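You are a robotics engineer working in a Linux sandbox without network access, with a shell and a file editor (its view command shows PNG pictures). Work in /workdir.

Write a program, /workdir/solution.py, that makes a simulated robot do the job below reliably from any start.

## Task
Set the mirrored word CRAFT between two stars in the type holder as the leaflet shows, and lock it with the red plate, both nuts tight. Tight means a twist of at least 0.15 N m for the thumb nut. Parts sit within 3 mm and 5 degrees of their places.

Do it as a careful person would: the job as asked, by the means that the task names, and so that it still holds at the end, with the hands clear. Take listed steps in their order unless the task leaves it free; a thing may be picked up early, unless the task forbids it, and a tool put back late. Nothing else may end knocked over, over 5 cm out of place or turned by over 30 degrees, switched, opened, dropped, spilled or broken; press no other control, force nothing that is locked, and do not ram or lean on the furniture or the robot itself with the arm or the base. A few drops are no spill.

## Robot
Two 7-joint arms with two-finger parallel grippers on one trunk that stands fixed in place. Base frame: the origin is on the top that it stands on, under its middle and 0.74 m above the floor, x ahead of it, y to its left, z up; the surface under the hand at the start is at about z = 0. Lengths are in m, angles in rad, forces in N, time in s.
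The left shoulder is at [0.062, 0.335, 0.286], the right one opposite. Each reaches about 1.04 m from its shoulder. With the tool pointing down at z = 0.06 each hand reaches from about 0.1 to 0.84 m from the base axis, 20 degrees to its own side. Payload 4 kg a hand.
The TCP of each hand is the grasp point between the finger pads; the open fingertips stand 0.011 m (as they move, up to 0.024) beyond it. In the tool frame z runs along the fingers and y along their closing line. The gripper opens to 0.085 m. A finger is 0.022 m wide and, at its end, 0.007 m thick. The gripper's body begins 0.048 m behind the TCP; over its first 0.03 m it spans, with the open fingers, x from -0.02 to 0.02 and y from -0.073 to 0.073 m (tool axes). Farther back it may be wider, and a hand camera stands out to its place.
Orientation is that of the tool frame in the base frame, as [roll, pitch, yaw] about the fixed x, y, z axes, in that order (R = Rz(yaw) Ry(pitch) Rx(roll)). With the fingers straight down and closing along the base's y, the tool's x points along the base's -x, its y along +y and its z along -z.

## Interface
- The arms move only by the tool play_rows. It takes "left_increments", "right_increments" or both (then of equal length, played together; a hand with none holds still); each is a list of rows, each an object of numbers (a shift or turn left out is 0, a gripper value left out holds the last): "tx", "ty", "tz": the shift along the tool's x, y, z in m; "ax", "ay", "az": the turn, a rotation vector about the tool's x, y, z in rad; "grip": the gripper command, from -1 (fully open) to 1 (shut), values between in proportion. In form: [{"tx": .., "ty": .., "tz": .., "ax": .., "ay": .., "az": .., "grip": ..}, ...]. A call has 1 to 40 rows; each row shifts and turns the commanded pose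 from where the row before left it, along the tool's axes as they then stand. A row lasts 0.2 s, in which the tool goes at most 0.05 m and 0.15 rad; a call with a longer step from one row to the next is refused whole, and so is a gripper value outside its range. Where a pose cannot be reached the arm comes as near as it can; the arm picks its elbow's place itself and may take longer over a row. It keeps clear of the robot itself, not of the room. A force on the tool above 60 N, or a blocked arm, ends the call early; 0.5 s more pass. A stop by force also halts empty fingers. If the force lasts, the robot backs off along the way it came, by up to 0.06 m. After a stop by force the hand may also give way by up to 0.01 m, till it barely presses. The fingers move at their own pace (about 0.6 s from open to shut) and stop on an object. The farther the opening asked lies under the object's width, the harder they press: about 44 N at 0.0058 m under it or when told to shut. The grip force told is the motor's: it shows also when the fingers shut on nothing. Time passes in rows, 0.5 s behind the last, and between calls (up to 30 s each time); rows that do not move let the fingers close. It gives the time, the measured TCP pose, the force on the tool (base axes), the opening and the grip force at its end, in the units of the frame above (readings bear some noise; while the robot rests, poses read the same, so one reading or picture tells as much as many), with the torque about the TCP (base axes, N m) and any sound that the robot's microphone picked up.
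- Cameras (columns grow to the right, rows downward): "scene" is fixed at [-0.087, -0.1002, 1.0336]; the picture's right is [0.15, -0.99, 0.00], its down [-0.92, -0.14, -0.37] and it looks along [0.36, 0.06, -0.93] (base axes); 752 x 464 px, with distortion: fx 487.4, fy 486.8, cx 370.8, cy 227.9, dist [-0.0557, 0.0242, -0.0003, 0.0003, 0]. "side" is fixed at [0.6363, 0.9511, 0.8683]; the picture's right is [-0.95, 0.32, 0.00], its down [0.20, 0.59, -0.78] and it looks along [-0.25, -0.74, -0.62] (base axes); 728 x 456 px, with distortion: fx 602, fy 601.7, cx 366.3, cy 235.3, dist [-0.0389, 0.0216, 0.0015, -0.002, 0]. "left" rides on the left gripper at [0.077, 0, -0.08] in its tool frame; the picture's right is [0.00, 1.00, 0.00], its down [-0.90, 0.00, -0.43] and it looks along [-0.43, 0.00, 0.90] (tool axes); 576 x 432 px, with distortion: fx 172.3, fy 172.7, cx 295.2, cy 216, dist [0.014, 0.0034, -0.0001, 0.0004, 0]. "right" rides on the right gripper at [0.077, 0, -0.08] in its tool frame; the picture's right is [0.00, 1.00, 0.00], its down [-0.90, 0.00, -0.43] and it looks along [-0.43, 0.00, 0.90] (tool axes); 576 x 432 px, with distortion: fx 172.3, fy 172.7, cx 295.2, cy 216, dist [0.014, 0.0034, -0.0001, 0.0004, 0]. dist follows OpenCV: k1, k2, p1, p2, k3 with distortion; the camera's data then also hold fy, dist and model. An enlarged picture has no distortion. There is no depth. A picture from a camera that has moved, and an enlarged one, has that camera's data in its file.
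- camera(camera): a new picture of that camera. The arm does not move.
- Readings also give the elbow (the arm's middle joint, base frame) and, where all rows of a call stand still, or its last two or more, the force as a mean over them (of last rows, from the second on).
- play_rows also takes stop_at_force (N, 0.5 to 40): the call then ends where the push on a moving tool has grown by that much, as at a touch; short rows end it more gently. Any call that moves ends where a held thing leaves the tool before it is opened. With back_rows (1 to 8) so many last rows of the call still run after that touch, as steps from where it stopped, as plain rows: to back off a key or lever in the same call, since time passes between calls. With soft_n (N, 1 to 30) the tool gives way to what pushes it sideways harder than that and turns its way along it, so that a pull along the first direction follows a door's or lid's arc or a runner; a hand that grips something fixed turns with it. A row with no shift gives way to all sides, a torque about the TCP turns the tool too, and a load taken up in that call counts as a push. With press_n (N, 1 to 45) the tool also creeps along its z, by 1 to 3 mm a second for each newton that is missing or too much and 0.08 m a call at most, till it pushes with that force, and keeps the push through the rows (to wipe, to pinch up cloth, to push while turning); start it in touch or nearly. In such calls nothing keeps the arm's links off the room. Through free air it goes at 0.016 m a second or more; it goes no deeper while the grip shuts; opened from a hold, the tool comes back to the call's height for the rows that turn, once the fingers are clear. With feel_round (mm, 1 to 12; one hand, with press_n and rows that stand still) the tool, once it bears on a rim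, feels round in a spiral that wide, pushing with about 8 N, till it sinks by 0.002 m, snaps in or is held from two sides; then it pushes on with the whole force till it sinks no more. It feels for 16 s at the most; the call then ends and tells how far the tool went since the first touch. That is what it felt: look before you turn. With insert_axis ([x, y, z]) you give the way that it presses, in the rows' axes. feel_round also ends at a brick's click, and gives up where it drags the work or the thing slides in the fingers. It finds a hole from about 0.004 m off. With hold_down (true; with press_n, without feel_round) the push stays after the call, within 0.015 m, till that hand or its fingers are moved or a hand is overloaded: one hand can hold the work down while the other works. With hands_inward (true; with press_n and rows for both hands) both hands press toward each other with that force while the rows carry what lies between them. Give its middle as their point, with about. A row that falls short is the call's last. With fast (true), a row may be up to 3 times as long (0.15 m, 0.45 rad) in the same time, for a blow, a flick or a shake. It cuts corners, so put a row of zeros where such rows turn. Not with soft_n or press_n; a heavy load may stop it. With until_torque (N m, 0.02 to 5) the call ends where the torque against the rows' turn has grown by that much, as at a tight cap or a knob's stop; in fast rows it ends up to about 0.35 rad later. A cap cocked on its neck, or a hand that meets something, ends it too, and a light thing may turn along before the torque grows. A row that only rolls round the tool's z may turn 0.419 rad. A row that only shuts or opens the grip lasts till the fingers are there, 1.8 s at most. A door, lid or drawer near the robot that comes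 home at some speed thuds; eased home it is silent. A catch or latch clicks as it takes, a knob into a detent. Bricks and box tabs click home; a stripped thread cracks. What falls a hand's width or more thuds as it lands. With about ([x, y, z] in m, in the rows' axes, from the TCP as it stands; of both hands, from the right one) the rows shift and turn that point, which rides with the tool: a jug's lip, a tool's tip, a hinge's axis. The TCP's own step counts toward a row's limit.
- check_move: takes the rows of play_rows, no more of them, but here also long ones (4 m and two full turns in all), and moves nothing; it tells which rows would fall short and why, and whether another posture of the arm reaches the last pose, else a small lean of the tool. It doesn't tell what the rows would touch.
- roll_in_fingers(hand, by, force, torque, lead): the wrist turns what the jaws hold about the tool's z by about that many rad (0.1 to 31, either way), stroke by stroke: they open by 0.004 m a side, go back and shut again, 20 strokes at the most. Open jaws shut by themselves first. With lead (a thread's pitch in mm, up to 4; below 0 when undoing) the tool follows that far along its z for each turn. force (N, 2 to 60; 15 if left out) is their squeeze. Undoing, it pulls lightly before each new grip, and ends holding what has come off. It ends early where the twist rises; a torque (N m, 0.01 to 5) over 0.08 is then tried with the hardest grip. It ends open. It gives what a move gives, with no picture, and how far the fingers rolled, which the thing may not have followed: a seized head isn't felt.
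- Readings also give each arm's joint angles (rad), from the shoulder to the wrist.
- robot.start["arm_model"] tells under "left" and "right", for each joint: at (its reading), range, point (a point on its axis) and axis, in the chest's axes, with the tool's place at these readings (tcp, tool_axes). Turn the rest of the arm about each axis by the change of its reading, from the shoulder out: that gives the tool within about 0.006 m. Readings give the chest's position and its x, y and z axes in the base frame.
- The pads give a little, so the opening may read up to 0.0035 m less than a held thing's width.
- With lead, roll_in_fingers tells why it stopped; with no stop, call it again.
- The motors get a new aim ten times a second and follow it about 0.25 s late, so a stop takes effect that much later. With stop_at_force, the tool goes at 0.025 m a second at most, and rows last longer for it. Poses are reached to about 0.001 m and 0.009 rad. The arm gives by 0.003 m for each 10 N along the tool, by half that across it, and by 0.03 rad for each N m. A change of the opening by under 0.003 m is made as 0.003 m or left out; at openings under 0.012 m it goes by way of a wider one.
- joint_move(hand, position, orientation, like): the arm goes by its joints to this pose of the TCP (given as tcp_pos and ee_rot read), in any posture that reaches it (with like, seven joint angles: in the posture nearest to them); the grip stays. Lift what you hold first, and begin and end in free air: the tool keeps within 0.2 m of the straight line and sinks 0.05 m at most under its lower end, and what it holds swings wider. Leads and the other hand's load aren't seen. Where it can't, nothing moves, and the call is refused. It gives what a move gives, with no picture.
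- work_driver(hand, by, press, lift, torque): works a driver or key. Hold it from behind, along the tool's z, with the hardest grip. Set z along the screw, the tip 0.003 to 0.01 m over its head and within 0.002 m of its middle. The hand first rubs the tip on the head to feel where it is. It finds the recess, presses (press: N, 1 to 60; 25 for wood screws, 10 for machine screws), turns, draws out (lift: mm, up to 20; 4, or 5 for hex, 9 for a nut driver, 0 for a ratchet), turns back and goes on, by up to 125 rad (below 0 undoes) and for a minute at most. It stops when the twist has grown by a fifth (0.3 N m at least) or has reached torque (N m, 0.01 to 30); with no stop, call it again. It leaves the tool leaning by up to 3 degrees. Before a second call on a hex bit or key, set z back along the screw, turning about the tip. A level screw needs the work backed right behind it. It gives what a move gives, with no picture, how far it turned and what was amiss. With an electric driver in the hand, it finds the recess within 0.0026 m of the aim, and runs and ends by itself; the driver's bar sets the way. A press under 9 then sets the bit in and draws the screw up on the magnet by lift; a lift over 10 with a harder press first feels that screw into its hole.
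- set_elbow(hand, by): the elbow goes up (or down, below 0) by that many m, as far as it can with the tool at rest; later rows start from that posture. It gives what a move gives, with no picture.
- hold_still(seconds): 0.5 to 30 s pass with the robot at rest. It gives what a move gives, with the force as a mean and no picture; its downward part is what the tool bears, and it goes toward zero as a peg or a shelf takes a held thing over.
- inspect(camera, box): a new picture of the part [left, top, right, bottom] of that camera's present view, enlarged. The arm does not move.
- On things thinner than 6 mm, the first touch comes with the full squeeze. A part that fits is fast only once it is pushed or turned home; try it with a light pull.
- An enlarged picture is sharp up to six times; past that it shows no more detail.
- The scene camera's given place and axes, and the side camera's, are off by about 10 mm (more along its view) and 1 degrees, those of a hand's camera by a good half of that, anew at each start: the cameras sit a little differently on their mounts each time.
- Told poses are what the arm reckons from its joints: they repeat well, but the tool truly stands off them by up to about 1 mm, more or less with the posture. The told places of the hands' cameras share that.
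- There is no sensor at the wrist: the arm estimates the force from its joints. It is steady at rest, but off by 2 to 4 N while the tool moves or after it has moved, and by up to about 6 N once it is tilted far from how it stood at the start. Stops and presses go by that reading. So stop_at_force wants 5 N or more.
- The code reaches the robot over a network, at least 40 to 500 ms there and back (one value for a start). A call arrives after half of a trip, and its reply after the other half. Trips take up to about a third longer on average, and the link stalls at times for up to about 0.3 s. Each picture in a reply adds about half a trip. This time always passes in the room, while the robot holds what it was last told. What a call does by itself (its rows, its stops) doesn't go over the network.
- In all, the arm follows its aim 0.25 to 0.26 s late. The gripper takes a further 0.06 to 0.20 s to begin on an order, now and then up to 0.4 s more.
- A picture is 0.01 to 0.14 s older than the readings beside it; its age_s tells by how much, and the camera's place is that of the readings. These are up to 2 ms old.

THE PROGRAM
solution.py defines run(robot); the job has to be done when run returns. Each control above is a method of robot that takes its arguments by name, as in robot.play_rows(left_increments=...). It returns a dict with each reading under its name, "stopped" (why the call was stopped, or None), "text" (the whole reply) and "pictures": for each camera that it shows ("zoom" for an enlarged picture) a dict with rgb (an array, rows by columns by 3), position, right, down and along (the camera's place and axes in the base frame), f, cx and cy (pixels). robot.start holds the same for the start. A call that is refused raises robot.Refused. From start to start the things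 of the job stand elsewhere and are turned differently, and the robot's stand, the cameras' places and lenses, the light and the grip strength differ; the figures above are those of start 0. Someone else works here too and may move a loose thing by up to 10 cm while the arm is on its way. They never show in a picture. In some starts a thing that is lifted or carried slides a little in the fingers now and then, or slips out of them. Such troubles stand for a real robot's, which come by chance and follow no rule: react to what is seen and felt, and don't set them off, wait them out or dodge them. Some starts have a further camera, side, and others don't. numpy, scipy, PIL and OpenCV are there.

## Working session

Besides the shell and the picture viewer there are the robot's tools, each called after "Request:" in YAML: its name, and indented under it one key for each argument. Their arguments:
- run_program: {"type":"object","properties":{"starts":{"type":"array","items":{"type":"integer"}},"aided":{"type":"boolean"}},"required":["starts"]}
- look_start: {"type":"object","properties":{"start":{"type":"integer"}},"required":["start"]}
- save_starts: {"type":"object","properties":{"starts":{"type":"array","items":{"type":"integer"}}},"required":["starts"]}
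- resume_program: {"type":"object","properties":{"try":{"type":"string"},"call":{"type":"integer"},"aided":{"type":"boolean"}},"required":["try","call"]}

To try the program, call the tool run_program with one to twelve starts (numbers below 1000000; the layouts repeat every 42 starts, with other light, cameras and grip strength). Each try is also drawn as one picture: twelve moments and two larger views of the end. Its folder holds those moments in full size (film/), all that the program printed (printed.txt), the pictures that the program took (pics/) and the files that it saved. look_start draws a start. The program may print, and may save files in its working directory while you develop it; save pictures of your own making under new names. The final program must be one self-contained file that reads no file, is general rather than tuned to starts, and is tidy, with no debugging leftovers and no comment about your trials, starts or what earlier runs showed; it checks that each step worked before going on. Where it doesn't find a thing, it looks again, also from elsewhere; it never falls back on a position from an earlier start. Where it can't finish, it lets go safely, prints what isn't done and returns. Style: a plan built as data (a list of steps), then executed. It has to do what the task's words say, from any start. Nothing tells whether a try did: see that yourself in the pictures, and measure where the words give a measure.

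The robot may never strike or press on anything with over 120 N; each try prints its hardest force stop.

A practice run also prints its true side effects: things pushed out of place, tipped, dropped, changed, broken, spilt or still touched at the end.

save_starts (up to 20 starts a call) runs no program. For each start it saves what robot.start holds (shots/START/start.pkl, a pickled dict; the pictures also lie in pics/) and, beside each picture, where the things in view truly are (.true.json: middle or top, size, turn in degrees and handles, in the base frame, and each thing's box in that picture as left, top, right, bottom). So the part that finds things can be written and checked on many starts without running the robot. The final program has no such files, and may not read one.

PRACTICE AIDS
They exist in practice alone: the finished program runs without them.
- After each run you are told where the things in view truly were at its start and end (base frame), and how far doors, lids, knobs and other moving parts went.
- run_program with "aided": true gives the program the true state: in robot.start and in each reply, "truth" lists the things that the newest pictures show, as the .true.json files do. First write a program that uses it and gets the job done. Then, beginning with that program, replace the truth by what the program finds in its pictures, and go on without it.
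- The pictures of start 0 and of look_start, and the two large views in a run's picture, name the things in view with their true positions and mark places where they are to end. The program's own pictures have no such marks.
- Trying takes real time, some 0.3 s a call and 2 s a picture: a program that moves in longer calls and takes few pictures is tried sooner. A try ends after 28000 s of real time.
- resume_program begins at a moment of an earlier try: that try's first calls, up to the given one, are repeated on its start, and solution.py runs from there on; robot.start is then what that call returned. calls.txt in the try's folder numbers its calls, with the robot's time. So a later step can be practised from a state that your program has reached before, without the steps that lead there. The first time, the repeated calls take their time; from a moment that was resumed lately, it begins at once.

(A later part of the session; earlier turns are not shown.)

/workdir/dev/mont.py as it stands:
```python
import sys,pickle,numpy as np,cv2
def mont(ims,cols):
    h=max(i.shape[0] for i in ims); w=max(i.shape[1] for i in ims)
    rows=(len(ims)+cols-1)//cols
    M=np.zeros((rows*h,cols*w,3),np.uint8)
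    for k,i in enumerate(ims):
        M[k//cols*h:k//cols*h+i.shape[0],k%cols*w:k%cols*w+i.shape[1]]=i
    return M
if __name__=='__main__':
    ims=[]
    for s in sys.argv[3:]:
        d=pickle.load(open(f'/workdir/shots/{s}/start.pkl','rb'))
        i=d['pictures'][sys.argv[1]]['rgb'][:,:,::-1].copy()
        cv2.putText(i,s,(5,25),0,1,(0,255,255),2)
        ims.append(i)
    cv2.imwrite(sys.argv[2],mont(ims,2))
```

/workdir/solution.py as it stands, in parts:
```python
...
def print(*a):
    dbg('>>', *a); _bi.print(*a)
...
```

```bash
cd /workdir; cat dev/p3_cell.py; cat dev/hook.py
```

```text
# ---------------------------------------------------------------- knowing where things are

SURVEY_HEIGHT = 0.34
FLAT = (0.003, 0.003, 0.0005, 0.002, 0.002, 0.1)        # how far a fit may move a thing that stands on the table
ASKEW = (0.003, 0.003, 0.004, 0.05, 0.05, 0.1)          # ... one that may stand on something else
GRIPPED = (0.003, 0.0005, 0.002, 0.005, 0.05, 0.03)     # ... one between the fingers


@dataclass(eq=False)
class Thing:
    model: Model
    pose: np.ndarray
    seat: np.ndarray = None     # its pose in the holder's frame, once it has been put there

    def solids(self):
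        return [solid.at(self.pose) for solid in self.model.solids]

    def surroundings(self, margin):
        """Corners of a box round a small thing, for aiming a camera."""
        return replace(self.model.solids[0], radius=margin).at(self.pose).corners()


def solids_of(things):
    return [solid for thing in things for solid in thing.solids()]


def face_edges(model):
    """The edges that still show when a block has neighbours."""
    return model.edges[model.edges[:, 12] == ALWAYS] if model.name in BLOCKS else model.edges


class Cell:
    """The robot and what it knows of the things round it."""

    def __init__(self, robot):
        self.robot = robot
        self.readings = dict(robot.start)
        self.arms = [Arm(self, "left"), Arm(self, "right")]
        self.active = None
        self.things = []

    def all(self, model):
        return [thing for thing in self.things if thing.model is model]

    def one(self, model):
        return next(iter(self.all(model)), None)

    def loose(self, model):
        return [thing for thing in self.all(model) if thing.seat is None]

    def seated(self):
        return [thing for thing in self.things if thing.seat is not None]

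    def forget(self, thing):
        self.things.remove(thing)

    def other(self, arm):
        return self.arms[arm is self.arms[0]]

    def fixtures(self, arm):
        """What stays where it is, each solid with the berth that it is to be given."""
        fixed = [(solid, 0.025) for solid in (*TRUNK, arm.column)]
        for leaflet in self.all(LEAFLET):
            fixed += [(solid, 0.03) for solid in leaflet.solids()] + [(WALL.at(leaflet.pose), 0.05)]
        return fixed

    def obstacles(self, arm, ignore=(), other_parked=False):
        other = self.other(arm)
        things = [thing for thing in self.things if thing not in (arm.load, *ignore) and thing.model is not LEAFLET]
        return (self.fixtures(arm) + [(solid, 0.008) for solid in solids_of(things)]
                + [(solid, 0.05) for solid in other.solids(self.parking(other) if other_parked else None)])

    def parking(self, arm):
        """A posture out of the other arm's way and well clear of the wall."""
        postures = np.array([(0.3, bearing * arm.outward, SURVEY_HEIGHT, 0, 0) for bearing in (0.9, 0.6, 0.3, 0, -0.3)])
        solids, berths = zip(*self.fixtures(arm))
        room = (arm.slack(postures, solids, hand_balls(FULL_OPENING))[1] / berths).min(1)
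        return postures[np.argmax(np.minimum(room, 1.5))]

    def park(self, arm):
        pose = arm.chain(self.parking(arm)[None])[0][0]
        if np.abs(step_between(arm.pose, pose)).max() > 0.02:
            arm.travel(pose)

    def use(self, arm):
        """Make room for the arm, and have its camera ready for measuring."""
        self.park(self.other(arm))
        self.active = arm
        if not arm.calibrated:
            self.calibrate(arm)

    # -- finding

    def note(self, model, pose):
        """Record where one of the large things is; what is seated in the holder goes with it."""
        if not self.all(model):
            self.things.append(Thing(model, pose))
        self.one(model).pose = pose
        for thing in self.seated():
            thing.pose = self.one(HOLDER).pose @ thing.seat

    def holder_look(self):
        """The holder's model with what is seated in it painted on."""
        layers = [([carry(thing.seat, np.c_[line, np.zeros(len(line))] * MM)[:, :2] / MM for line in lines], colour)
                  for thing in self.seated() for lines, colour in thing.model.paint]
        return replace(HOLDER, paint=HOLDER.paint + layers, window=(60, 30 if layers else HOLDER_TOP, 384, 84))

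    def find_leaflet(self, view):
        """Seek the leaflet, which stands ahead of the robot or to one side and faces the work."""
        stands = [turn(z=angle) @ shift(y=distance) for angle in np.radians(np.arange(-200, 21, 10))
                  for distance in np.arange(0.25, 0.8, 0.1)]
        score, _, pose = best_match(view, [LEAFLET], stands, np.array([0.75, 0.12]), 0.008)
        for _ in range(2):
            score, _, pose = best_match(view, [LEAFLET], turned(pose, 0.21, 0.03), 0.03, 0.004)
        return score, pose

    def scan(self, arm):
        """Take in all that the arm's camera sees from where it is."""
        view = arm.look().without(TRUNK[:3] + [arm.column] + self.other(arm).solids())
        below = upright(view.pose, 0)
        view = view.without(solids_of(self.all(LEAFLET)))
        if not self.all(PLATE):
            score, _, pose = search(view, [PLATE], raised(below, REST_TOP * MM), 0.55, 0.005)
            if score > 0.75:
                self.note(PLATE, pose)
                if not self.all(REST):
                    self.note(REST, upright(pose, 0))
        view = view.without(solids_of(self.loose(PLATE) + self.all(REST)))
        if not self.all(HOLDER):
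            score, _, pose = search(view, [self.holder_look()], below, 0.55, 0.005)
            if score > 0.6:
                self.note(HOLDER, pose)
        view = view.without(solids_of(self.all(HOLDER) + self.seated()))
        for spot in spots(view, SPOT, below, 0.6, 0.4) + spots(view, NUT, below, 0.6, 0.5):
            within = any(np.hypot(*(spot[:2, 3] - a.shoulder[:2])) < 0.98 for a in self.arms)
            free = all(solid.distance(spot[:3, 3]) > 0.01 for solid, _ in self.obstacles(arm))
            if within and free and view.shows(raised(spot, 0.015)[:3, 3]).all():
                self.things.append(self.recognise(arm, spot)[0])

    def recognise(self, arm, near):
        """The small thing that stands about there, and how well its edges agree with that."""
        unknown = Thing(SPOT, upright(near, 0))
        view = arm.look(unknown.surroundings(0.012))
        if view is None:
            return unknown, 0
        score, model, pose = max(search(view, [NUT], unknown.pose, 0.02, 0.0015),
                                 search(view, list(BLOCKS.values()), unknown.pose, 0.02, 0.001), key=lambda m: m[0])
        if score < 0.55:
            return unknown, 0
        guesses = turned(pose, 2 * np.pi, 2 * np.pi / 5) if model is BLOCKS["*"] else [pose]
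        spread = np.multiply(FLAT, (1, 1, 1, 1, 1, model is not NUT))
        pose, support, _ = max((fit([view], model.edges, guess, spread) for guess in guesses), key=lambda f: f[1])
        return (Thing(model, upright(pose, 0)), support) if support > 0.4 else (unknown, 0)

    def viewpoints(self):
        """Arms and poses from which, taken together, the whole table is seen."""
        for x, y, spin in ((0.40, 0.18, 1.6), (0.58, 0.1, 1.6), (0.26, 0.1, 0), (0.42, 0.02, -1.4), (0.33, 0.36, 0)):
            for arm in self.arms:
                yield arm, tool_pose(x, y * arm.outward, SURVEY_HEIGHT, spin * arm.outward)

    def survey(self, enough):
        """Look round with the hands, from one place after another, till enough is known."""
        self.things = [thing for thing in self.things if thing.model is not SPOT]
        for arm, pose in self.viewpoints():
            if arm.strain([pose], self.obstacles(arm, other_parked=True), hand_balls(FULL_OPENING)) < np.inf:
                self.park(self.other(arm))
                arm.travel(pose)
                self.scan(arm)
                if enough():
                    return
        raise Setback("not everything that is needed can be found")

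    # -- measuring

    def calibration_poses(self, arm, thing):
        bearing = arm.posture(thing.pose @ DOWN)[1]
        return [upright(thing.pose, thing.pose[2, 3] + z) @ turn(z=bearing + spin - heading(thing.pose))
                @ shift(-ahead, aside) @ DOWN
                for spin, ahead, aside, z in ((-1.5, 0.04, 0.04, 0.085), (0, 0.04, 0, 0.22), (0, 0.077, 0, 0.08),
                                              (0, 0, 0, 0.08), (1.5, 0.04, -0.04, 0.085))]

    def calibrate(self, arm):
        """Find how the camera truly sits on the hand, from several views of one block."""
        obstacles, balls = self.obstacles(arm), hand_balls(FULL_OPENING)
        thing = min((thing for thing in self.things if thing.model.name in BLOCKS),
                    key=lambda thing: arm.strain(self.calibration_poses(arm, thing), obstacles, balls)
                    + 0.2 * (thing.model.name in WORD) + 0.2 * apart(thing.pose, arm.pose))
        marks = []
        for pose in self.calibration_poses(arm, thing):
            arm.travel(pose)
            view = arm.look(thing.surroundings(0.015))
            score, _, guess = search(view, [thing.model], thing.pose, 0.02, 0.001, span=0.6)
            _, support, seen = fit([view], face_edges(thing.model), guess, (0.005, 0.005, 0.01, 0.02, 0.02, 0.1), 0.0015)
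            if score < 0.5 or support < 0.6:
                if thing.seat is None:
                    self.forget(thing)
                raise Setback(f"block {thing.model.name} is no longer where it was")
            marks += seen

        def misses(step):
            pose = thing.pose @ nudge([*step[6:8], 0, 0, 0, step[8]])
            return [m.misses(pose, m.view.told @ nudge(step[:6])) for m in marks]

        step = np.zeros(9)
        for tolerance in (0.01, 0.001, 0.0002):
            step = least_misses(lambda change: np.concatenate(misses(change)),
                                np.array([0.006] * 3 + [0.012] * 3 + [0.02, 0.02, 0.1]), tolerance, step)
        if agreement(marks, misses(step)) < 0.75:
            raise Setback("the views for calibrating the camera do not agree")
        arm.correction, arm.calibrated = nudge(step[:6]), True

    def close_ups(self, arm, pose, stretches):
        """Enlarged views of stretches (mm) along the holder or the plate."""
        boxes = (cuboid(stretch, (-32, 32), (0, 12)).at(pose).corners() for stretch in stretches)
        return [view for view in map(arm.look, boxes) if view is not None]

    def measure_plate(self, arm):
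        """Measure the plate where it lies loose."""
        plate = self.one(PLATE)
        score, _, pose = search(arm.look(), [PLATE], plate.pose, 0.03, 0.002, span=0.6)
        views = self.close_ups(arm, pose, ((-125, -20), (20, 125))) if score > 0.6 else []
        fits = [fit(views, PLATE.edges, pose, ASKEW, 0.005)] if views else []
        if not fits or fits[0][1] < 0.5:
            self.forget(plate)
            raise Setback("the plate is no longer where it was")
        plate.pose = fits[0][0]

    def measure_holder(self, arm):
        """Measure the holder and all that is seated in it; tells whether it was where it was thought to be."""
        holder = self.one(HOLDER)
        load = solids_of([arm.load] if arm.load else [])
        score, _, guess = search(arm.look().without(load), [self.holder_look()], holder.pose, 0.12, 0.003, span=1.2)
        if score < 0.45:
            self.forget(holder)
            raise Setback("the holder is no longer where it was")
        if apart(guess, holder.pose) > 0.012 or abs(step_between(guess, holder.pose)[5]) > 0.08:
            self.note(HOLDER, guess)
            return False
        views = self.close_ups(arm, raised(guess, HOLDER_TOP * MM), ((-122, -45), (-40, 40), (45, 122)))
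        views = [view.without(load) for view in views]
        fits = []
        for start, span in ((holder.pose, 0.0015), (guess, 0.004)):
            covered = [solid.at(start @ thing.seat) for thing in self.seated() for solid in thing.model.solids]
            fits.append(fit([view.without(covered) for view in views], HOLDER.edges, start, FLAT, span))
        pose, support, _ = max(fits, key=lambda f: f[1])
        if support < 0.35:
            raise Setback("the holder's edges cannot be made out")
        self.note(HOLDER, upright(pose, pose[2, 3]))
        for thing in self.seated():
            self.measure_seat(thing, views)
        return True

    def measure_seat(self, thing, views):
        covered = solids_of(nut for nut in self.seated() if nut.model is NUT and nut is not thing)
        views = [view.without(covered) for view in views]
        spread = np.multiply(ASKEW, (1, 1, 0.3, 0.3, 0.3, thing.model is not NUT))
        pose, support, _ = fit(views, face_edges(thing.model), thing.pose, spread)
        if support > 0.5:
            thing.pose, thing.seat = pose, inverse(self.one(HOLDER).pose) @ pose
        return support

    def measure_load(self, arm):
        """Measure how the load sits between the fingers."""
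        load = arm.load
        if load.model is PLATE:
            views, guess = self.close_ups(arm, load.pose, ((-125, -20), (20, 125))), load.pose
        else:
            views = [arm.look(load.surroundings(0.006))]
            guess = search(views[0], [load.model], load.pose, 0.008, 0.001, span=0.01)[2]
        spread = np.multiply(GRIPPED, (1, 1, 1, 1, 1, load.model is not NUT))
        fits = [fit(views, load.model.edges, start, spread, span) for start, span in ((load.pose, 0.002), (guess, 0.005))]
        pose, support, _ = max(fits, key=lambda f: f[1])
        if support < 0.5:
            raise Setback(f"the {load.model.name} cannot be made out in the fingers")
        load.pose, arm.hold = pose, inverse(arm.pose) @ pose


# ---- development hooks (not part of the final program)
import pickle as _pk, time as _tm, traceback as _tb, builtins as _bi
np.set_printoptions(precision=2, suppress=True, linewidth=200)
_LOG, _TXT = [], []
_ST = dict(t=0.0, pic=0, call=0)
def dbg(*a):
    _TXT.append('[%3d %3d %5.1f] ' % (_ST['call'], _ST['pic'], _ST['t']) + ' '.join(str(x) for x in a))
def print(*a):
    dbg('>>', *a); _bi.print(*a)
def _p(p): return '(%.1f %.1f %.1f|%.1f)' % (*(p[:3, 3] * 1000), np.degrees(heading(p)))
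def _s(a, b): return '[%.2f %.2f %.2f|%.1f %.1f %.1f]' % tuple(step_between(a, b) * 1000)
class _Rec:
    def __init__(s, r): s.r = r; s.start = r.start; s.Refused = r.Refused
    def __getattr__(s, n):
        def f(**k):
            try: rep = getattr(s.r, n)(**k)
            except s.r.Refused as e:
                _LOG.append((n, k, e.args)); dbg('REFUSED', n, e); raise
            _ST['call'] += 1; _ST['t'] = rep.get('time', _ST['t']); _ST['pic'] += bool(rep.get('pictures'))
            c = dict(rep); c['pictures'] = {a: {x: y for x, y in b.items() if x != 'rgb'} for a, b in (rep.get('pictures') or {}).items()}
            _LOG.append((n, k, c))
            if n == 'check_move':
                if 'every row' not in rep['text']: dbg('check', rep['text'][:300].replace('\n', ' '))
            elif rep.get('stopped'): dbg('STOP', rep['stopped'])
            for line in rep['text'].splitlines():
                if 'sound' in line or 'heard' in line: dbg('SOUND', line)
            if n == 'roll_in_fingers': dbg('ROLL', {a: b for a, b in k.items()}, rep['text'][:420].replace('\n', ' | '))
            return rep
        return f
def _wrap(o, n, after):
    f = getattr(o, n) if not isinstance(o, dict) else o[n]
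    def g(*a, **k):
        t = _tm.time(); r = f(*a, **k); m = after(r, *a, **k)
        if m: dbg(n, m, '(%.1fs)' % (_tm.time() - t) if _tm.time() - t > 3 else '')
        return r
    o.__setitem__(n, g) if isinstance(o, dict) else setattr(o, n, g)
_G = globals()
_wrap(_G, 'search', lambda r, v, ms, near, *a, **k: '%s %.2f %s' % (r[1].name, r[0], _p(r[2])))
_wrap(_G, 'fit', lambda r, v, e, p, *a, **k: 'sup %.2f n %s %s d%s' % (r[1], [(len(m.points), int(m.sought)) for m in r[2]], _p(r[0]), _s(p, r[0])))
_wrap(_G, 'spots', lambda r, v, m, *a: '%s %d' % (m.name, len(r)))
_wrap(_G, 'choose', lambda r, *a: '%s %s %s final %s q %s goal %s' % (r[0].model.name, _p(r[0].pose), r[1].side, r[2].final, r[1].posture(r[0].pose @ r[2].pose), _p(r[3])))
_wrap(_G, 'lower_onto', lambda r, c, a, s, m: 'left %.2f load in holder %s F %s' % (r * 1000, _s(c.one(HOLDER).pose @ s, a.load.pose), a.reading('wrist_force')))
_wrap(Cell, 'find_leaflet', lambda r, *a: '%.2f %s' % (r[0], _p(r[1])))
_wrap(Cell, 'recognise', lambda r, *a: '%s %.2f %s' % (r[0].model.name, r[1], _p(r[0].pose)))
_wrap(Cell, 'calibrate', lambda r, c, a: '%s %s' % (a.side, _s(np.eye(4), a.correction)))
_wrap(Cell, 'measure_holder', lambda r, c, a: '%s %s seats %s' % (r, _p(c.one(HOLDER).pose), ' '.join(t.model.name + _p(t.seat) for t in c.seated())))
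_wrap(Cell, 'measure_load', lambda r, c, a: 'hold %s w %.1f' % (_s(DOWN, a.hold), a.opening * 1000))
_wrap(Arm, 'travel', lambda r, a, g: '%s %s err %s j %s' % (a.side, _p(g @ DOWN), _s(g, a.pose), np.array(a.reading('joint angles'))))
_wrap(Arm, 'straight', lambda r, a, g, *x, **k: '%s %s err %s F %s' % (r, _p(g @ DOWN), _s(g, a.pose), a.reading('wrist_force')))
_wrap(Arm, 'grip', lambda r, a, w: '%.1f -> %.1f' % (w * 1000, a.opening * 1000))
_run = run
def run(robot):
    t = _tm.time()
    try: _run(_Rec(robot))
    except Exception: print(_tb.format_exc())
    finally:
        _bi.print('real time %.0f, sim %.0f, calls %d, pictures %d' % (_tm.time() - t, _ST['t'], _ST['call'], _ST['pic']))
        open('dbg.txt', 'w').write('\n'.join(_TXT) + '\n'); _pk.dump((robot.start, _LOG), open('log.pkl', 'wb'))
```

```bash
cd /workdir; cat dev/p4_job.py; cat dev/build.sh; python3 - <<'E'
import sys; sys.path.insert(0,'dev')
import json
t=json.load(open('shots/0/pics/000_scene.true.json')) if False else None
import glob
print(glob.glob('shots/0/*')+glob.glob('shots/0/pics/*'))
E
```

```text
# ---------------------------------------------------------------- handling things

HOVER = 0.05            # how high the underside of a load travels over the table
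TOUCH = 8               # the force (N) that ends a guarded move
LOOSELY = (0.0005, 0.0005, 0.001, 0.01, 0.01, 0.01)
CLOSELY = (0.0004, 0.0002, 0.001, 0.008, 0.008, 0.008)


@dataclass
class Grip:
    """A way to hold a thing."""
    pose: np.ndarray    # of the tool, in the thing's frame
    width: float
    final: bool         # whether the thing can be put in its place from this grip
    cost: float


def grip_at(width, tips, yaw, lean, final, along=0):
    """A grip with the lowest corner of the fingertips at a given height (mm) on the thing."""
    height = tips + 8 * np.cos(lean) + 11 * abs(np.sin(lean))
    pose = tool_pose(along * MM, 0, height * MM, yaw, lean) @ shift(z=0.008 - fingertip(width * MM))
    return Grip(pose, width * MM, final, 2 * abs(lean) + 3 * (not final))


def grips_for(model):
    leans = np.radians([0, 8, 16, 24, 32, 40, 48, -8, -16, -24])
    if model is PLATE:
        return [grip_at(PLATE_WIDTH, 1.5, yaw, lean, abs(lean) < 0.3) for yaw in (0, np.pi) for lean in leans[:4]]
    if model is NUT:
        return [grip_at(NUT_WIDTH, 3, yaw, lean, lean == 0) for yaw in np.arange(12) * np.pi / 6 for lean in leans]
    width = BLOCK_WIDTH[model.name]
    clear_of_neighbour = (22 - width) / 2 + 1
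    return ([grip_at(BLOCK_BODY, 12, yaw, 0, True, clear_of_neighbour) for yaw in (0, np.pi)]
            + [grip_at(width if k % 2 else BLOCK_BODY, 11, k * np.pi / 2, lean, False)
               for k in range(4) for lean in leans])


def overviews(cell, tool, model):
    """Poses, turned like the tool, from which the holder is in view past a load of that kind."""
    middle = upright(cell.one(HOLDER).pose, 0.11)
    lean = cell.arms[0].posture(tool)[4]
    level = tool_pose(*middle[:3, 3], heading(tool @ DOWN))
    offsets = [shift(y=side * 0.065) for side in (-1, 1)] if model is PLATE else [shift(-0.062)]
    return [level @ offset @ turn(y=lean) for offset in offsets]


def best_overview(cell, arm, tool, model, obstacles, balls):
    return min(((arm.strain([pose], obstacles, balls), pose) for pose in overviews(cell, tool, model)),
               key=lambda option: option[0])


def picking_strain(cell, arm, thing, pose, grip):
    tool = pose @ grip.pose
    obstacles = cell.obstacles(arm, [thing], other_parked=True)
    return arm.strain([tool, raised(tool, HOVER)], obstacles, hand_balls(grip.width + 0.014))


def placing_strain(cell, arm, thing, grip, seat):
    tool = cell.one(HOLDER).pose @ seat @ grip.pose
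    obstacles = cell.obstacles(arm, cell.things, other_parked=True)
    balls = arm.balls(grip.width, thing, inverse(grip.pose))
    return (arm.strain([tool, raised(tool, HOVER)], obstacles, balls)
            + 0.5 * best_overview(cell, arm, tool, thing.model, obstacles, balls)[0])


def direct_options(cell, thing, pose, seats):
    """(cost, arm, grip, seat) for each way to take the thing from the pose straight to its place."""
    for arm in cell.arms:
        placings = {}
        for grip in (grip for grip in grips_for(thing.model) if grip.final):
            cost = picking_strain(cell, arm, thing, pose, grip) + grip.cost + 0.6 * (arm is not cell.active)
            for seat in seats if cost < np.inf else []:
                key = (seat @ grip.pose).round(4).tobytes()
                if key not in placings:
                    placings[key] = placing_strain(cell, arm, thing, grip, seat)
                if placings[key] < np.inf:
                    yield cost + placings[key], arm, grip, seat


def free_spots(cell, arm, thing, grip):
    """(strain, pose) for clear places on the table where the arm can set the thing down, the nearest first."""
    solids = solids_of(other for other in cell.things if other is not thing) + TRUNK
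    room = 0.055 + thing.model.solids[0].half[0]
    places = [shift(x, y) for x in np.arange(0.18, 0.64, 0.03) for y in np.arange(-0.27, 0.28, 0.03)]
    for place in sorted(places, key=lambda place: apart(place, thing.pose)):
        if min(solid.distance(place[:3, 3]) for solid in solids) > room:
            for pose in turned(place @ turn(z=heading(thing.pose)), 2 * np.pi, np.pi / 4):
                strain = picking_strain(cell, arm, thing, pose, grip)
                if strain < np.inf:
                    yield strain, pose


def choose(cell, model, seats):
    """The best way on for a loose thing of this kind: (thing, arm, grip, goal).

    The goal is one of the seats, or, if the grip is not a final one, a spot from where a final one works.
    """
    options = [(cost, thing, arm, grip, seat) for thing in cell.loose(model)
               for cost, arm, grip, seat in direct_options(cell, thing, thing.pose, seats)]
    if not options:
        picks = [(picking_strain(cell, arm, thing, thing.pose, grip) + grip.cost, thing, arm, grip)
                 for thing in cell.loose(model) for arm in cell.arms for grip in grips_for(model)]
        for cost, thing, arm, grip in sorted(picks, key=lambda pick: pick[0])[:4]:
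            spots_seen = zip(free_spots(cell, arm, thing, grip), range(400)) if cost < np.inf else []
            for (strain, pose), _ in spots_seen:
                onward = min((option[0] for option in direct_options(cell, thing, pose, seats)), default=np.inf)
                if onward < np.inf:
                    options.append((cost + strain + onward, thing, arm, replace(grip, final=False), pose))
                    if strain + onward < 1:
                        break
            if options:
                break
    if not options:
        raise Setback(f"no way is found to bring the {model.name} to its place")
    return min(options, key=lambda option: option[0])[1:]


def approach(cell, arm, thing, grip):
    """Hover over the thing and measure it; tells whether it is as it was thought to be."""
    expected = thing.pose
    arm.grip(grip.width + 0.014)
    arm.travel(raised(expected @ grip.pose, HOVER))
    if thing.model is PLATE:
        cell.measure_plate(arm)
    else:
        found, _ = cell.recognise(arm, expected)
        if found.model is not thing.model:
            cell.forget(thing)
            cell.things.append(found)
            return False
        thing.pose = found.pose if thing.model is not NUT else shift(*found.pose[:3, 3] - expected[:3, 3]) @ expected
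    return apart(thing.pose, expected) < 0.015 and abs(step_between(thing.pose, expected)[5]) < 0.2


def take(arm, thing, grip):
    tool = thing.pose @ grip.pose
    arm.straight(raised(tool, 0.024))
    arm.settle(raised(tool, 0.024), LOOSELY)
    if arm.straight(tool, 0.004, stop_at_force=TOUCH):
        raise Setback(f"the fingers met something on their way down to the {thing.model.name}")
    arm.grip(0)
    if not -0.0045 < arm.opening - grip.width < 0.002:
        raise Setback(f"the fingers did not close on the {thing.model.name}")
    hold = inverse(arm.pose) @ thing.pose
    arm.load, arm.hold = thing, shift(y=-hold[1, 3]) @ hold
    arm.straight(raised(arm.pose, HOVER), 0.01)


def release(arm, rise):
    arm.load = None
    arm.grip(min(arm.opening + 0.012, FULL_OPENING))
    arm.straight(raised(arm.pose, rise))


def put_down(arm, pose):
    tool = pose @ inverse(arm.hold)
    arm.travel(raised(tool, HOVER))
    if not arm.straight(raised(tool, 0.006), 0.004, stop_at_force=TOUCH):
        arm.straight(raised(tool, -0.001), 0.001, stop_at_force=TOUCH)
    arm.load.pose = upright(arm.load.pose, 0)
    release(arm, HOVER)


def fetch(cell, model, seats):
    """Get a thing of this kind into a grip from which it can be seated.  Gives the arm and the seat."""
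    for _ in range(6):
        if not (cell.loose(model) and cell.all(HOLDER)):
            cell.survey(lambda: cell.loose(model) and cell.all(HOLDER))
        thing, arm, grip, goal = choose(cell, model, seats)
        cell.use(arm)
        if approach(cell, arm, thing, grip):
            take(arm, thing, grip)
            if grip.final:
                return arm, goal
            put_down(arm, goal)
    raise Setback(f"the {model.name} cannot be got hold of")


def view_holder(cell, arm, seat=None):
    """Measure the holder from over it, with the tool turned as it is to be for seating its load."""
    for _ in range(3):
        tool = cell.one(HOLDER).pose @ seat @ inverse(arm.hold) if arm.load else arm.pose
        balls = arm.balls(arm.opening, arm.load, arm.hold)
        arm.travel(best_overview(cell, arm, tool, arm.load and arm.load.model, cell.obstacles(arm), balls)[1])
        if cell.measure_holder(arm):
            return
    raise Setback("the holder does not stay where it is")


def lower_onto(cell, arm, seat, mouth):
    """Bring the load down into its seat; mouth is how high over that it is still free.  Gives the height left."""
    def goal(height):
        return raised(cell.one(HOLDER).pose @ seat @ inverse(arm.hold), height)

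    above = HOVER - seat[2, 3]
    arm.travel(goal(above))
    arm.settle(goal(above), LOOSELY)
    if not arm.straight(goal(mouth), 0.004, stop_at_force=TOUCH):
        arm.settle(goal(mouth), CLOSELY)
        arm.straight(goal(0), 0.0015, stop_at_force=TOUCH)
    return arm.pose[2, 3] - goal(0)[2, 3]


def leave_seated(cell, arm):
    """Let the load go where it is in the holder, and see how it sits."""
    thing = arm.load
    thing.seat = inverse(cell.one(HOLDER).pose) @ thing.pose
    release(arm, 0.04)
    view_holder(cell, arm)
    return thing


# ---------------------------------------------------------------- the steps

def block_seat(index):
    """Where a block belongs: the row starts at the holder's free end, with a hair of play between blocks."""
    widths = [BLOCK_WIDTH[glyph] for glyph in WORD[::-1]]
    return shift((0.5 + 0.25 * index + sum(widths[:index]) + widths[index] / 2 - SLOT_LENGTH / 2) * MM, 0, SLOT_FLOOR * MM)


def look_round(cell):
    views = [View(picture) for name, picture in cell.robot.start["pictures"].items() if name in ("scene", "side")]
    hands = [solid for arm in cell.arms for solid in arm.solids()[3:]]
    score, pose = max((cell.find_leaflet(view.without(hands)) for view in views), key=lambda found: found[0])
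    if score > 0.4:
        cell.note(LEAFLET, pose)
    for arm in cell.arms:
        arm.straight(raised(arm.pose, SURVEY_HEIGHT - arm.pose[2, 3]), 0.03)
    needed = [BLOCKS[glyph] for glyph in WORD] + [HOLDER, PLATE, NUT, NUT]
    cell.survey(lambda: all(len(cell.all(model)) >= needed.count(model) for model in needed))


def set_block(cell, index):
    model, seat = BLOCKS[WORD[::-1][index]], block_seat(index)
    arm, _ = fetch(cell, model, [seat])
    half = BLOCK_WIDTH[model.name] / 2 * MM
    for _ in range(3):
        view_holder(cell, arm, seat)
        cell.measure_load(arm)
        row_end = max([-SLOT_LENGTH / 2 * MM] + [thing.seat[0, 3] + thing.model.solids[0].half[0] for thing in cell.seated()])
        play = min(0.002, (SLOT_LENGTH / 2 * MM - row_end) / 2 - half)
        entry = shift(row_end + play + half - seat[0, 3], 0, 0.0005) @ seat
        if lower_onto(cell, arm, entry, (HOLDER_TOP - SLOT_FLOOR + 2) * MM) < 0.003:
            break
        arm.straight(raised(arm.pose, 0.03))
    else:
        raise Setback(f"block {model.name} does not go into the slot")
    if index < len(WORD) - 1:
        slide = cell.one(HOLDER).pose[:3, 0] * (seat[0, 3] - entry[0, 3])
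        arm.straight(shift(*slide) @ arm.pose, 0.001, stop_at_force=TOUCH)
    leave_seated(cell, arm)


def lay_plate(cell):
    seats = [shift(z=HOLDER_TOP * MM) @ turn(z=yaw) for yaw in (0, np.pi)]
    arm, seat = fetch(cell, PLATE, seats)
    for _ in range(3):
        view_holder(cell, arm, seat)
        cell.measure_load(arm)
        if lower_onto(cell, arm, seat, (STUD_TOP - HOLDER_TOP + 4) * MM) < 0.003:
            break
        arm.straight(raised(arm.pose, 0.03))
    else:
        raise Setback("the plate does not go down over the studs")
    leave_seated(cell, arm)


def fit_nut(cell, end):
    seats = [shift(end * STUD_X * MM, 0, (STUD_TOP - 3) * MM) @ turn(z=yaw) for yaw in np.arange(12) * np.pi / 6]
    arm, seat = fetch(cell, NUT, seats)
    view_holder(cell, arm, seat)
    cell.measure_load(arm)
    lower_onto(cell, arm, seat, 0.006)
    nut, arm.load = arm.load, None
    for _ in range(4):
        reply = arm.call("roll_in_fingers", hand=arm.side, by=25, force=15, torque=0.25, lead=1.0)
        print(reply["text"])
        if "twist" in reply["text"]:
            break
    arm.load = nut
    nut.pose = arm.pose @ arm.hold
    leave_seated(cell, arm)


def stand_clear(cell):
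    for arm in cell.arms:
        cell.park(arm)


def recover(cell):
    """After a setback: fingers up and empty."""
    for arm in cell.arms:
        if not arm.load and arm.opening < 0.06:
            arm.grip(arm.opening + 0.02)
        if arm.pose[2, 3] < 0.085:
            arm.straight(raised(arm.pose, 0.09 - arm.pose[2, 3]))
        if arm.load:
            grip = Grip(inverse(arm.hold), arm.opening, False, 0)
            spot = next((pose for strain, pose in free_spots(cell, arm, arm.load, grip) if strain < 1), None)
            put_down(arm, spot)


PLAN = [
    ("find the parts", look_round),
    *((f"set block {index + 1}, {glyph}", set_block, index) for index, glyph in enumerate(WORD[::-1])),
    ("lay the plate on", lay_plate),
    ("tighten the nut at the free end", fit_nut, -1),
    ("tighten the nut at the handle", fit_nut, 1),
    ("take the hands away", stand_clear),
]


def run(robot):
    cell = Cell(robot)
    for number, (title, action, *arguments) in enumerate(PLAN):
        for _ in range(3):
            try:
                action(cell, *arguments)
                print(f"Done: {title}")
                break
            except Setback as setback:
                print(f"Setback in '{title}': {setback}")
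                recover(cell)
        else:
            print("Not done:", "; ".join(step[0] for step in PLAN[number:]))
            return
#!/bin/bash
# build.sh [extra files]: solution.py = parts + extras
cd /workdir/dev; cat p0_models.py p1_vision.py p2_arm.py p3_cell.py p4_job.py "$@" > ../solution.py; python3 -m py_compile ../solution.py; rm -rf ../__pycache__; wc -l ../solution.py
['shots/0/start.pkl', 'shots/0/pics', 'shots/0/pics/000_scene.png', 'shots/0/pics/000_left.json', 'shots/0/pics/000_left.png', 'shots/0/pics/000_side.true.json', 'shots/0/pics/000_scene.json', 'shots/0/pics/000_scene.true.json', 'shots/0/pics/000_right.true.json', 'shots/0/pics/000_right.png', 'shots/0/pics/000_left.true.json', 'shots/0/pics/000_side.json', 'shots/0/pics/000_right.json', 'shots/0/pics/000_side.png']
```

```bash
cd /workdir; python3 - <<'E'
import json
for n in ('scene','side'):
    t=json.load(open(f'shots/0/pics/000_{n}.true.json'))
    print(type(t), list(t.keys()) if isinstance(t,dict) else '')
    L=t if isinstance(t,list) else t.get('things',t)
    for x in L: print(json.dumps(x)[:230])
    break
E
ls runs/011_start0/pics | head -20; cat dev/m.py; sed -n 1,30p dev/summ.py
```

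```text
<class 'dict'> ['time_s', 'things']
{"name": "type holder", "centre": [0.239, -0.086, 0.019], "size": [0.358, 0.056, 0.038], "yaw": -173.0, "tilt": 0, "foot_top_z": [0.0, 0.038], "box": [380, 189, 407, 348]}
{"name": "star type block", "centre": [0.339, 0.111, 0.014], "size": [0.016, 0.03, 0.028], "yaw": 58.0, "tilt": 0, "foot_top_z": [0.0, 0.028], "box": [307, 204, 321, 220]}
{"name": "letter t type block", "centre": [0.279, 0.048, 0.014], "size": [0.018, 0.03, 0.028], "yaw": -157.0, "tilt": 0, "foot_top_z": [0.0, 0.028], "box": [329, 232, 344, 246]}
{"name": "letter f type block", "centre": [0.327, 0.289, 0.014], "size": [0.017, 0.03, 0.028], "yaw": 39.0, "tilt": 0, "foot_top_z": [0.0, 0.028], "box": [230, 199, 246, 213]}
{"name": "letter a type block", "centre": [0.336, 0.032, 0.014], "size": [0.022, 0.03, 0.028], "yaw": 11.0, "tilt": 0, "foot_top_z": [0.0, 0.028], "box": [341, 210, 355, 224]}
{"name": "letter r type block", "centre": [0.364, 0.36, 0.014], "size": [0.02, 0.03, 0.028], "yaw": 128.0, "tilt": 0, "foot_top_z": [0.0, 0.028], "box": [205, 180, 220, 197]}
{"name": "letter c type block", "centre": [0.17, 0.001, 0.014], "size": [0.019, 0.03, 0.028], "yaw": -129.0, "tilt": 0, "foot_top_z": [0.0, 0.028], "box": [341, 281, 357, 298]}
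{"name": "star type block", "centre": [0.206, 0.171, 0.014], "size": [0.016, 0.03, 0.028], "yaw": -134.0, "tilt": 0, "foot_top_z": [0.0, 0.028], "box": [268, 255, 284, 271]}
{"name": "keeper plate", "centre": [0.342, -0.312, 0.015], "size": [0.232, 0.044, 0.006], "yaw": -107.0, "tilt": 0, "foot_top_z": [0.012, 0.018], "box": [448, 206, 542, 259]}
{"name": "thumb nut", "centre": [0.15, -0.177, 0.006], "size": [0.025, 0.024, 0.012], "yaw": -32.0, "tilt": 0, "foot_top_z": [0.0, 0.012], "box": [425, 304, 437, 317]}
{"name": "thumb nut", "centre": [0.195, -0.255, 0.006], "size": [0.025, 0.024, 0.012], "yaw": -55.0, "tilt": 0, "foot_top_z": [0.0, 0.012], "box": [462, 288, 475, 301]}
{"name": "leaflet", "centre": [0.592, 0.034, 0.133], "size": [0.42, 0.193, 0.265], "yaw": -88.0, "tilt": 0, "foot_top_z": [0.0, 0.265], "box": [262, 22, 467, 167]}
{"name": "plate rest", "centre": [0.342, -0.312, 0.006], "size": [0.184, 0.064, 0.012], "yaw": -107.0, "tilt": 0, "foot_top_z": [0.0, 0.012], "box": [455, 207, 542, 265]}
{"name": "letter l type block", "centre": [0.34, 0.22, 0.014], "size": [0.015, 0.03, 0.028], "yaw": -87.0, "tilt": 0, "foot_top_z": [0.0, 0.028], "box": [262, 198, 273, 213]}
{"name": "eraser", "centre": [0.67, -0.55, 0.006], "size": [0.022, 0.052, 0.012], "yaw": -104.0, "tilt": 0, "foot_top_z": [0.0, 0.012]}
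{"name": "letter k type block", "centre": [0.27, 0.16, 0.014], "size": [0.021, 0.03, 0.028], "yaw": -93.0, "tilt": 0, "foot_top_z": [0.0, 0.028], "box": [279, 229, 293, 245]}
000_left.json
000_left.png
000_right.json
000_right.png
000_scene.json
000_scene.png
000_side.json
000_side.png
009_left.json
009_left.png
010_zoom.json
010_zoom.png
011_zoom.json
011_zoom.png
012_zoom.json
012_zoom.png
013_zoom.json
013_zoom.png
014_zoom.json
014_zoom.png
import sys,cv2
sys.path.insert(0,'/workdir/dev')
from mont import mont
out=sys.argv[1]; cols=int(sys.argv[2])
cv2.imwrite(out,mont([cv2.imread(p) for p in sys.argv[3:]],cols))
import json,pickle,numpy as np,glob
def truth(s):
    out=[]
    for c in ['scene','side','left','right']:
        try: t=json.load(open(f'/workdir/shots/{s}/pics/000_{c}.true.json'))['things']
        except: continue
        for x in t:
            if not any(x['name']==y['name'] and x['centre']==y['centre'] for y in out): out.append(x)
    return out
if __name__=='__main__':
  for s in range(46):
    d=pickle.load(open(f'shots/{s}/start.pkl','rb'))
    T=truth(s)
    print('==',s,list(d['pictures']), 'L',d['left_tcp_pos'],'R',d['right_tcp_pos'], 'scene',d['pictures']['scene']['position'],d['pictures']['scene']['f'],d['pictures']['scene']['rgb'].shape, d['pictures']['left']['f'], d['pictures']['left']['rgb'].shape)
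    print('   ',' | '.join(f"{x['name'].replace(' type block','').replace('letter ','')} {x['centre'][0]:.2f},{x['centre'][1]:.2f} {x['yaw']:.0f}"+(f" z{x['centre'][2]}" if x['name']=='type holder' else '') for x in T))
```

```bash
cd /workdir; ls runs/011_start0/pics | grep -E 'left|right' | grep png | head -12; python3 dev/m.py v/a.png 3 $(ls runs/011_start0/pics/*.png | grep -E 'left|right' | grep -v 000_ | head -9)
```

```text
000_left.png
000_right.png
009_left.png
028_right.png
035_left.png
041_right.png
049_left.png
055_right.png
061_left.png
070_right.png
076_left.png
087_right.png
```

View /workdir/v/a.png

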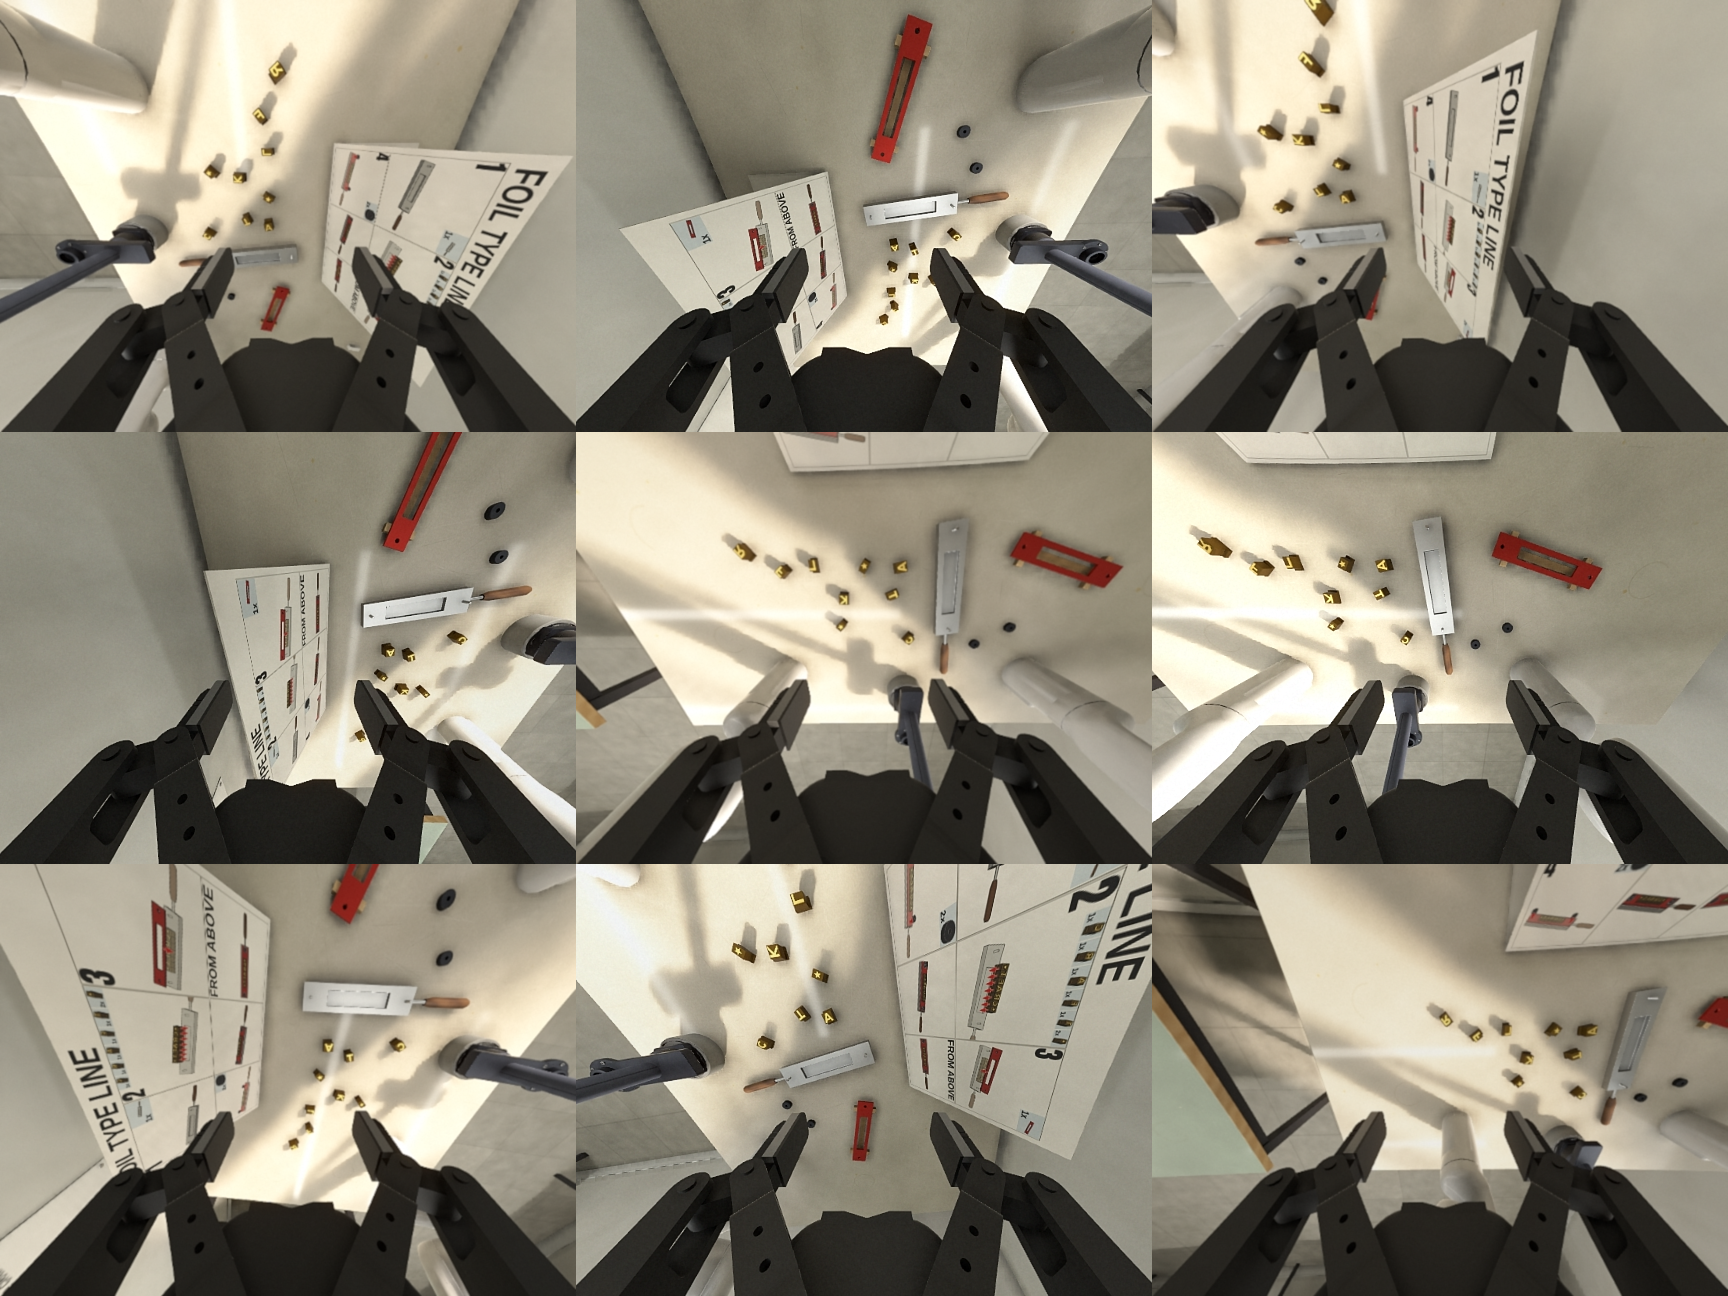

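```bash
cd /workdir; ls runs/011_start0/pics/*.png | sed -n 5,20p; python3 dev/m.py v/a.png 4 $(ls runs/011_start0/pics/*zoom.png | head -12)
```

```text
runs/011_start0/pics/009_left.png
runs/011_start0/pics/010_zoom.png
runs/011_start0/pics/011_zoom.png
runs/011_start0/pics/012_zoom.png
runs/011_start0/pics/013_zoom.png
runs/011_start0/pics/014_zoom.png
runs/011_start0/pics/016_zoom.png
runs/011_start0/pics/017_zoom.png
runs/011_start0/pics/018_zoom.png
runs/011_start0/pics/019_zoom.png
runs/011_start0/pics/020_zoom.png
runs/011_start0/pics/021_zoom.png
runs/011_start0/pics/028_right.png
runs/011_start0/pics/029_zoom.png
runs/011_start0/pics/035_left.png
runs/011_start0/pics/041_right.png
```

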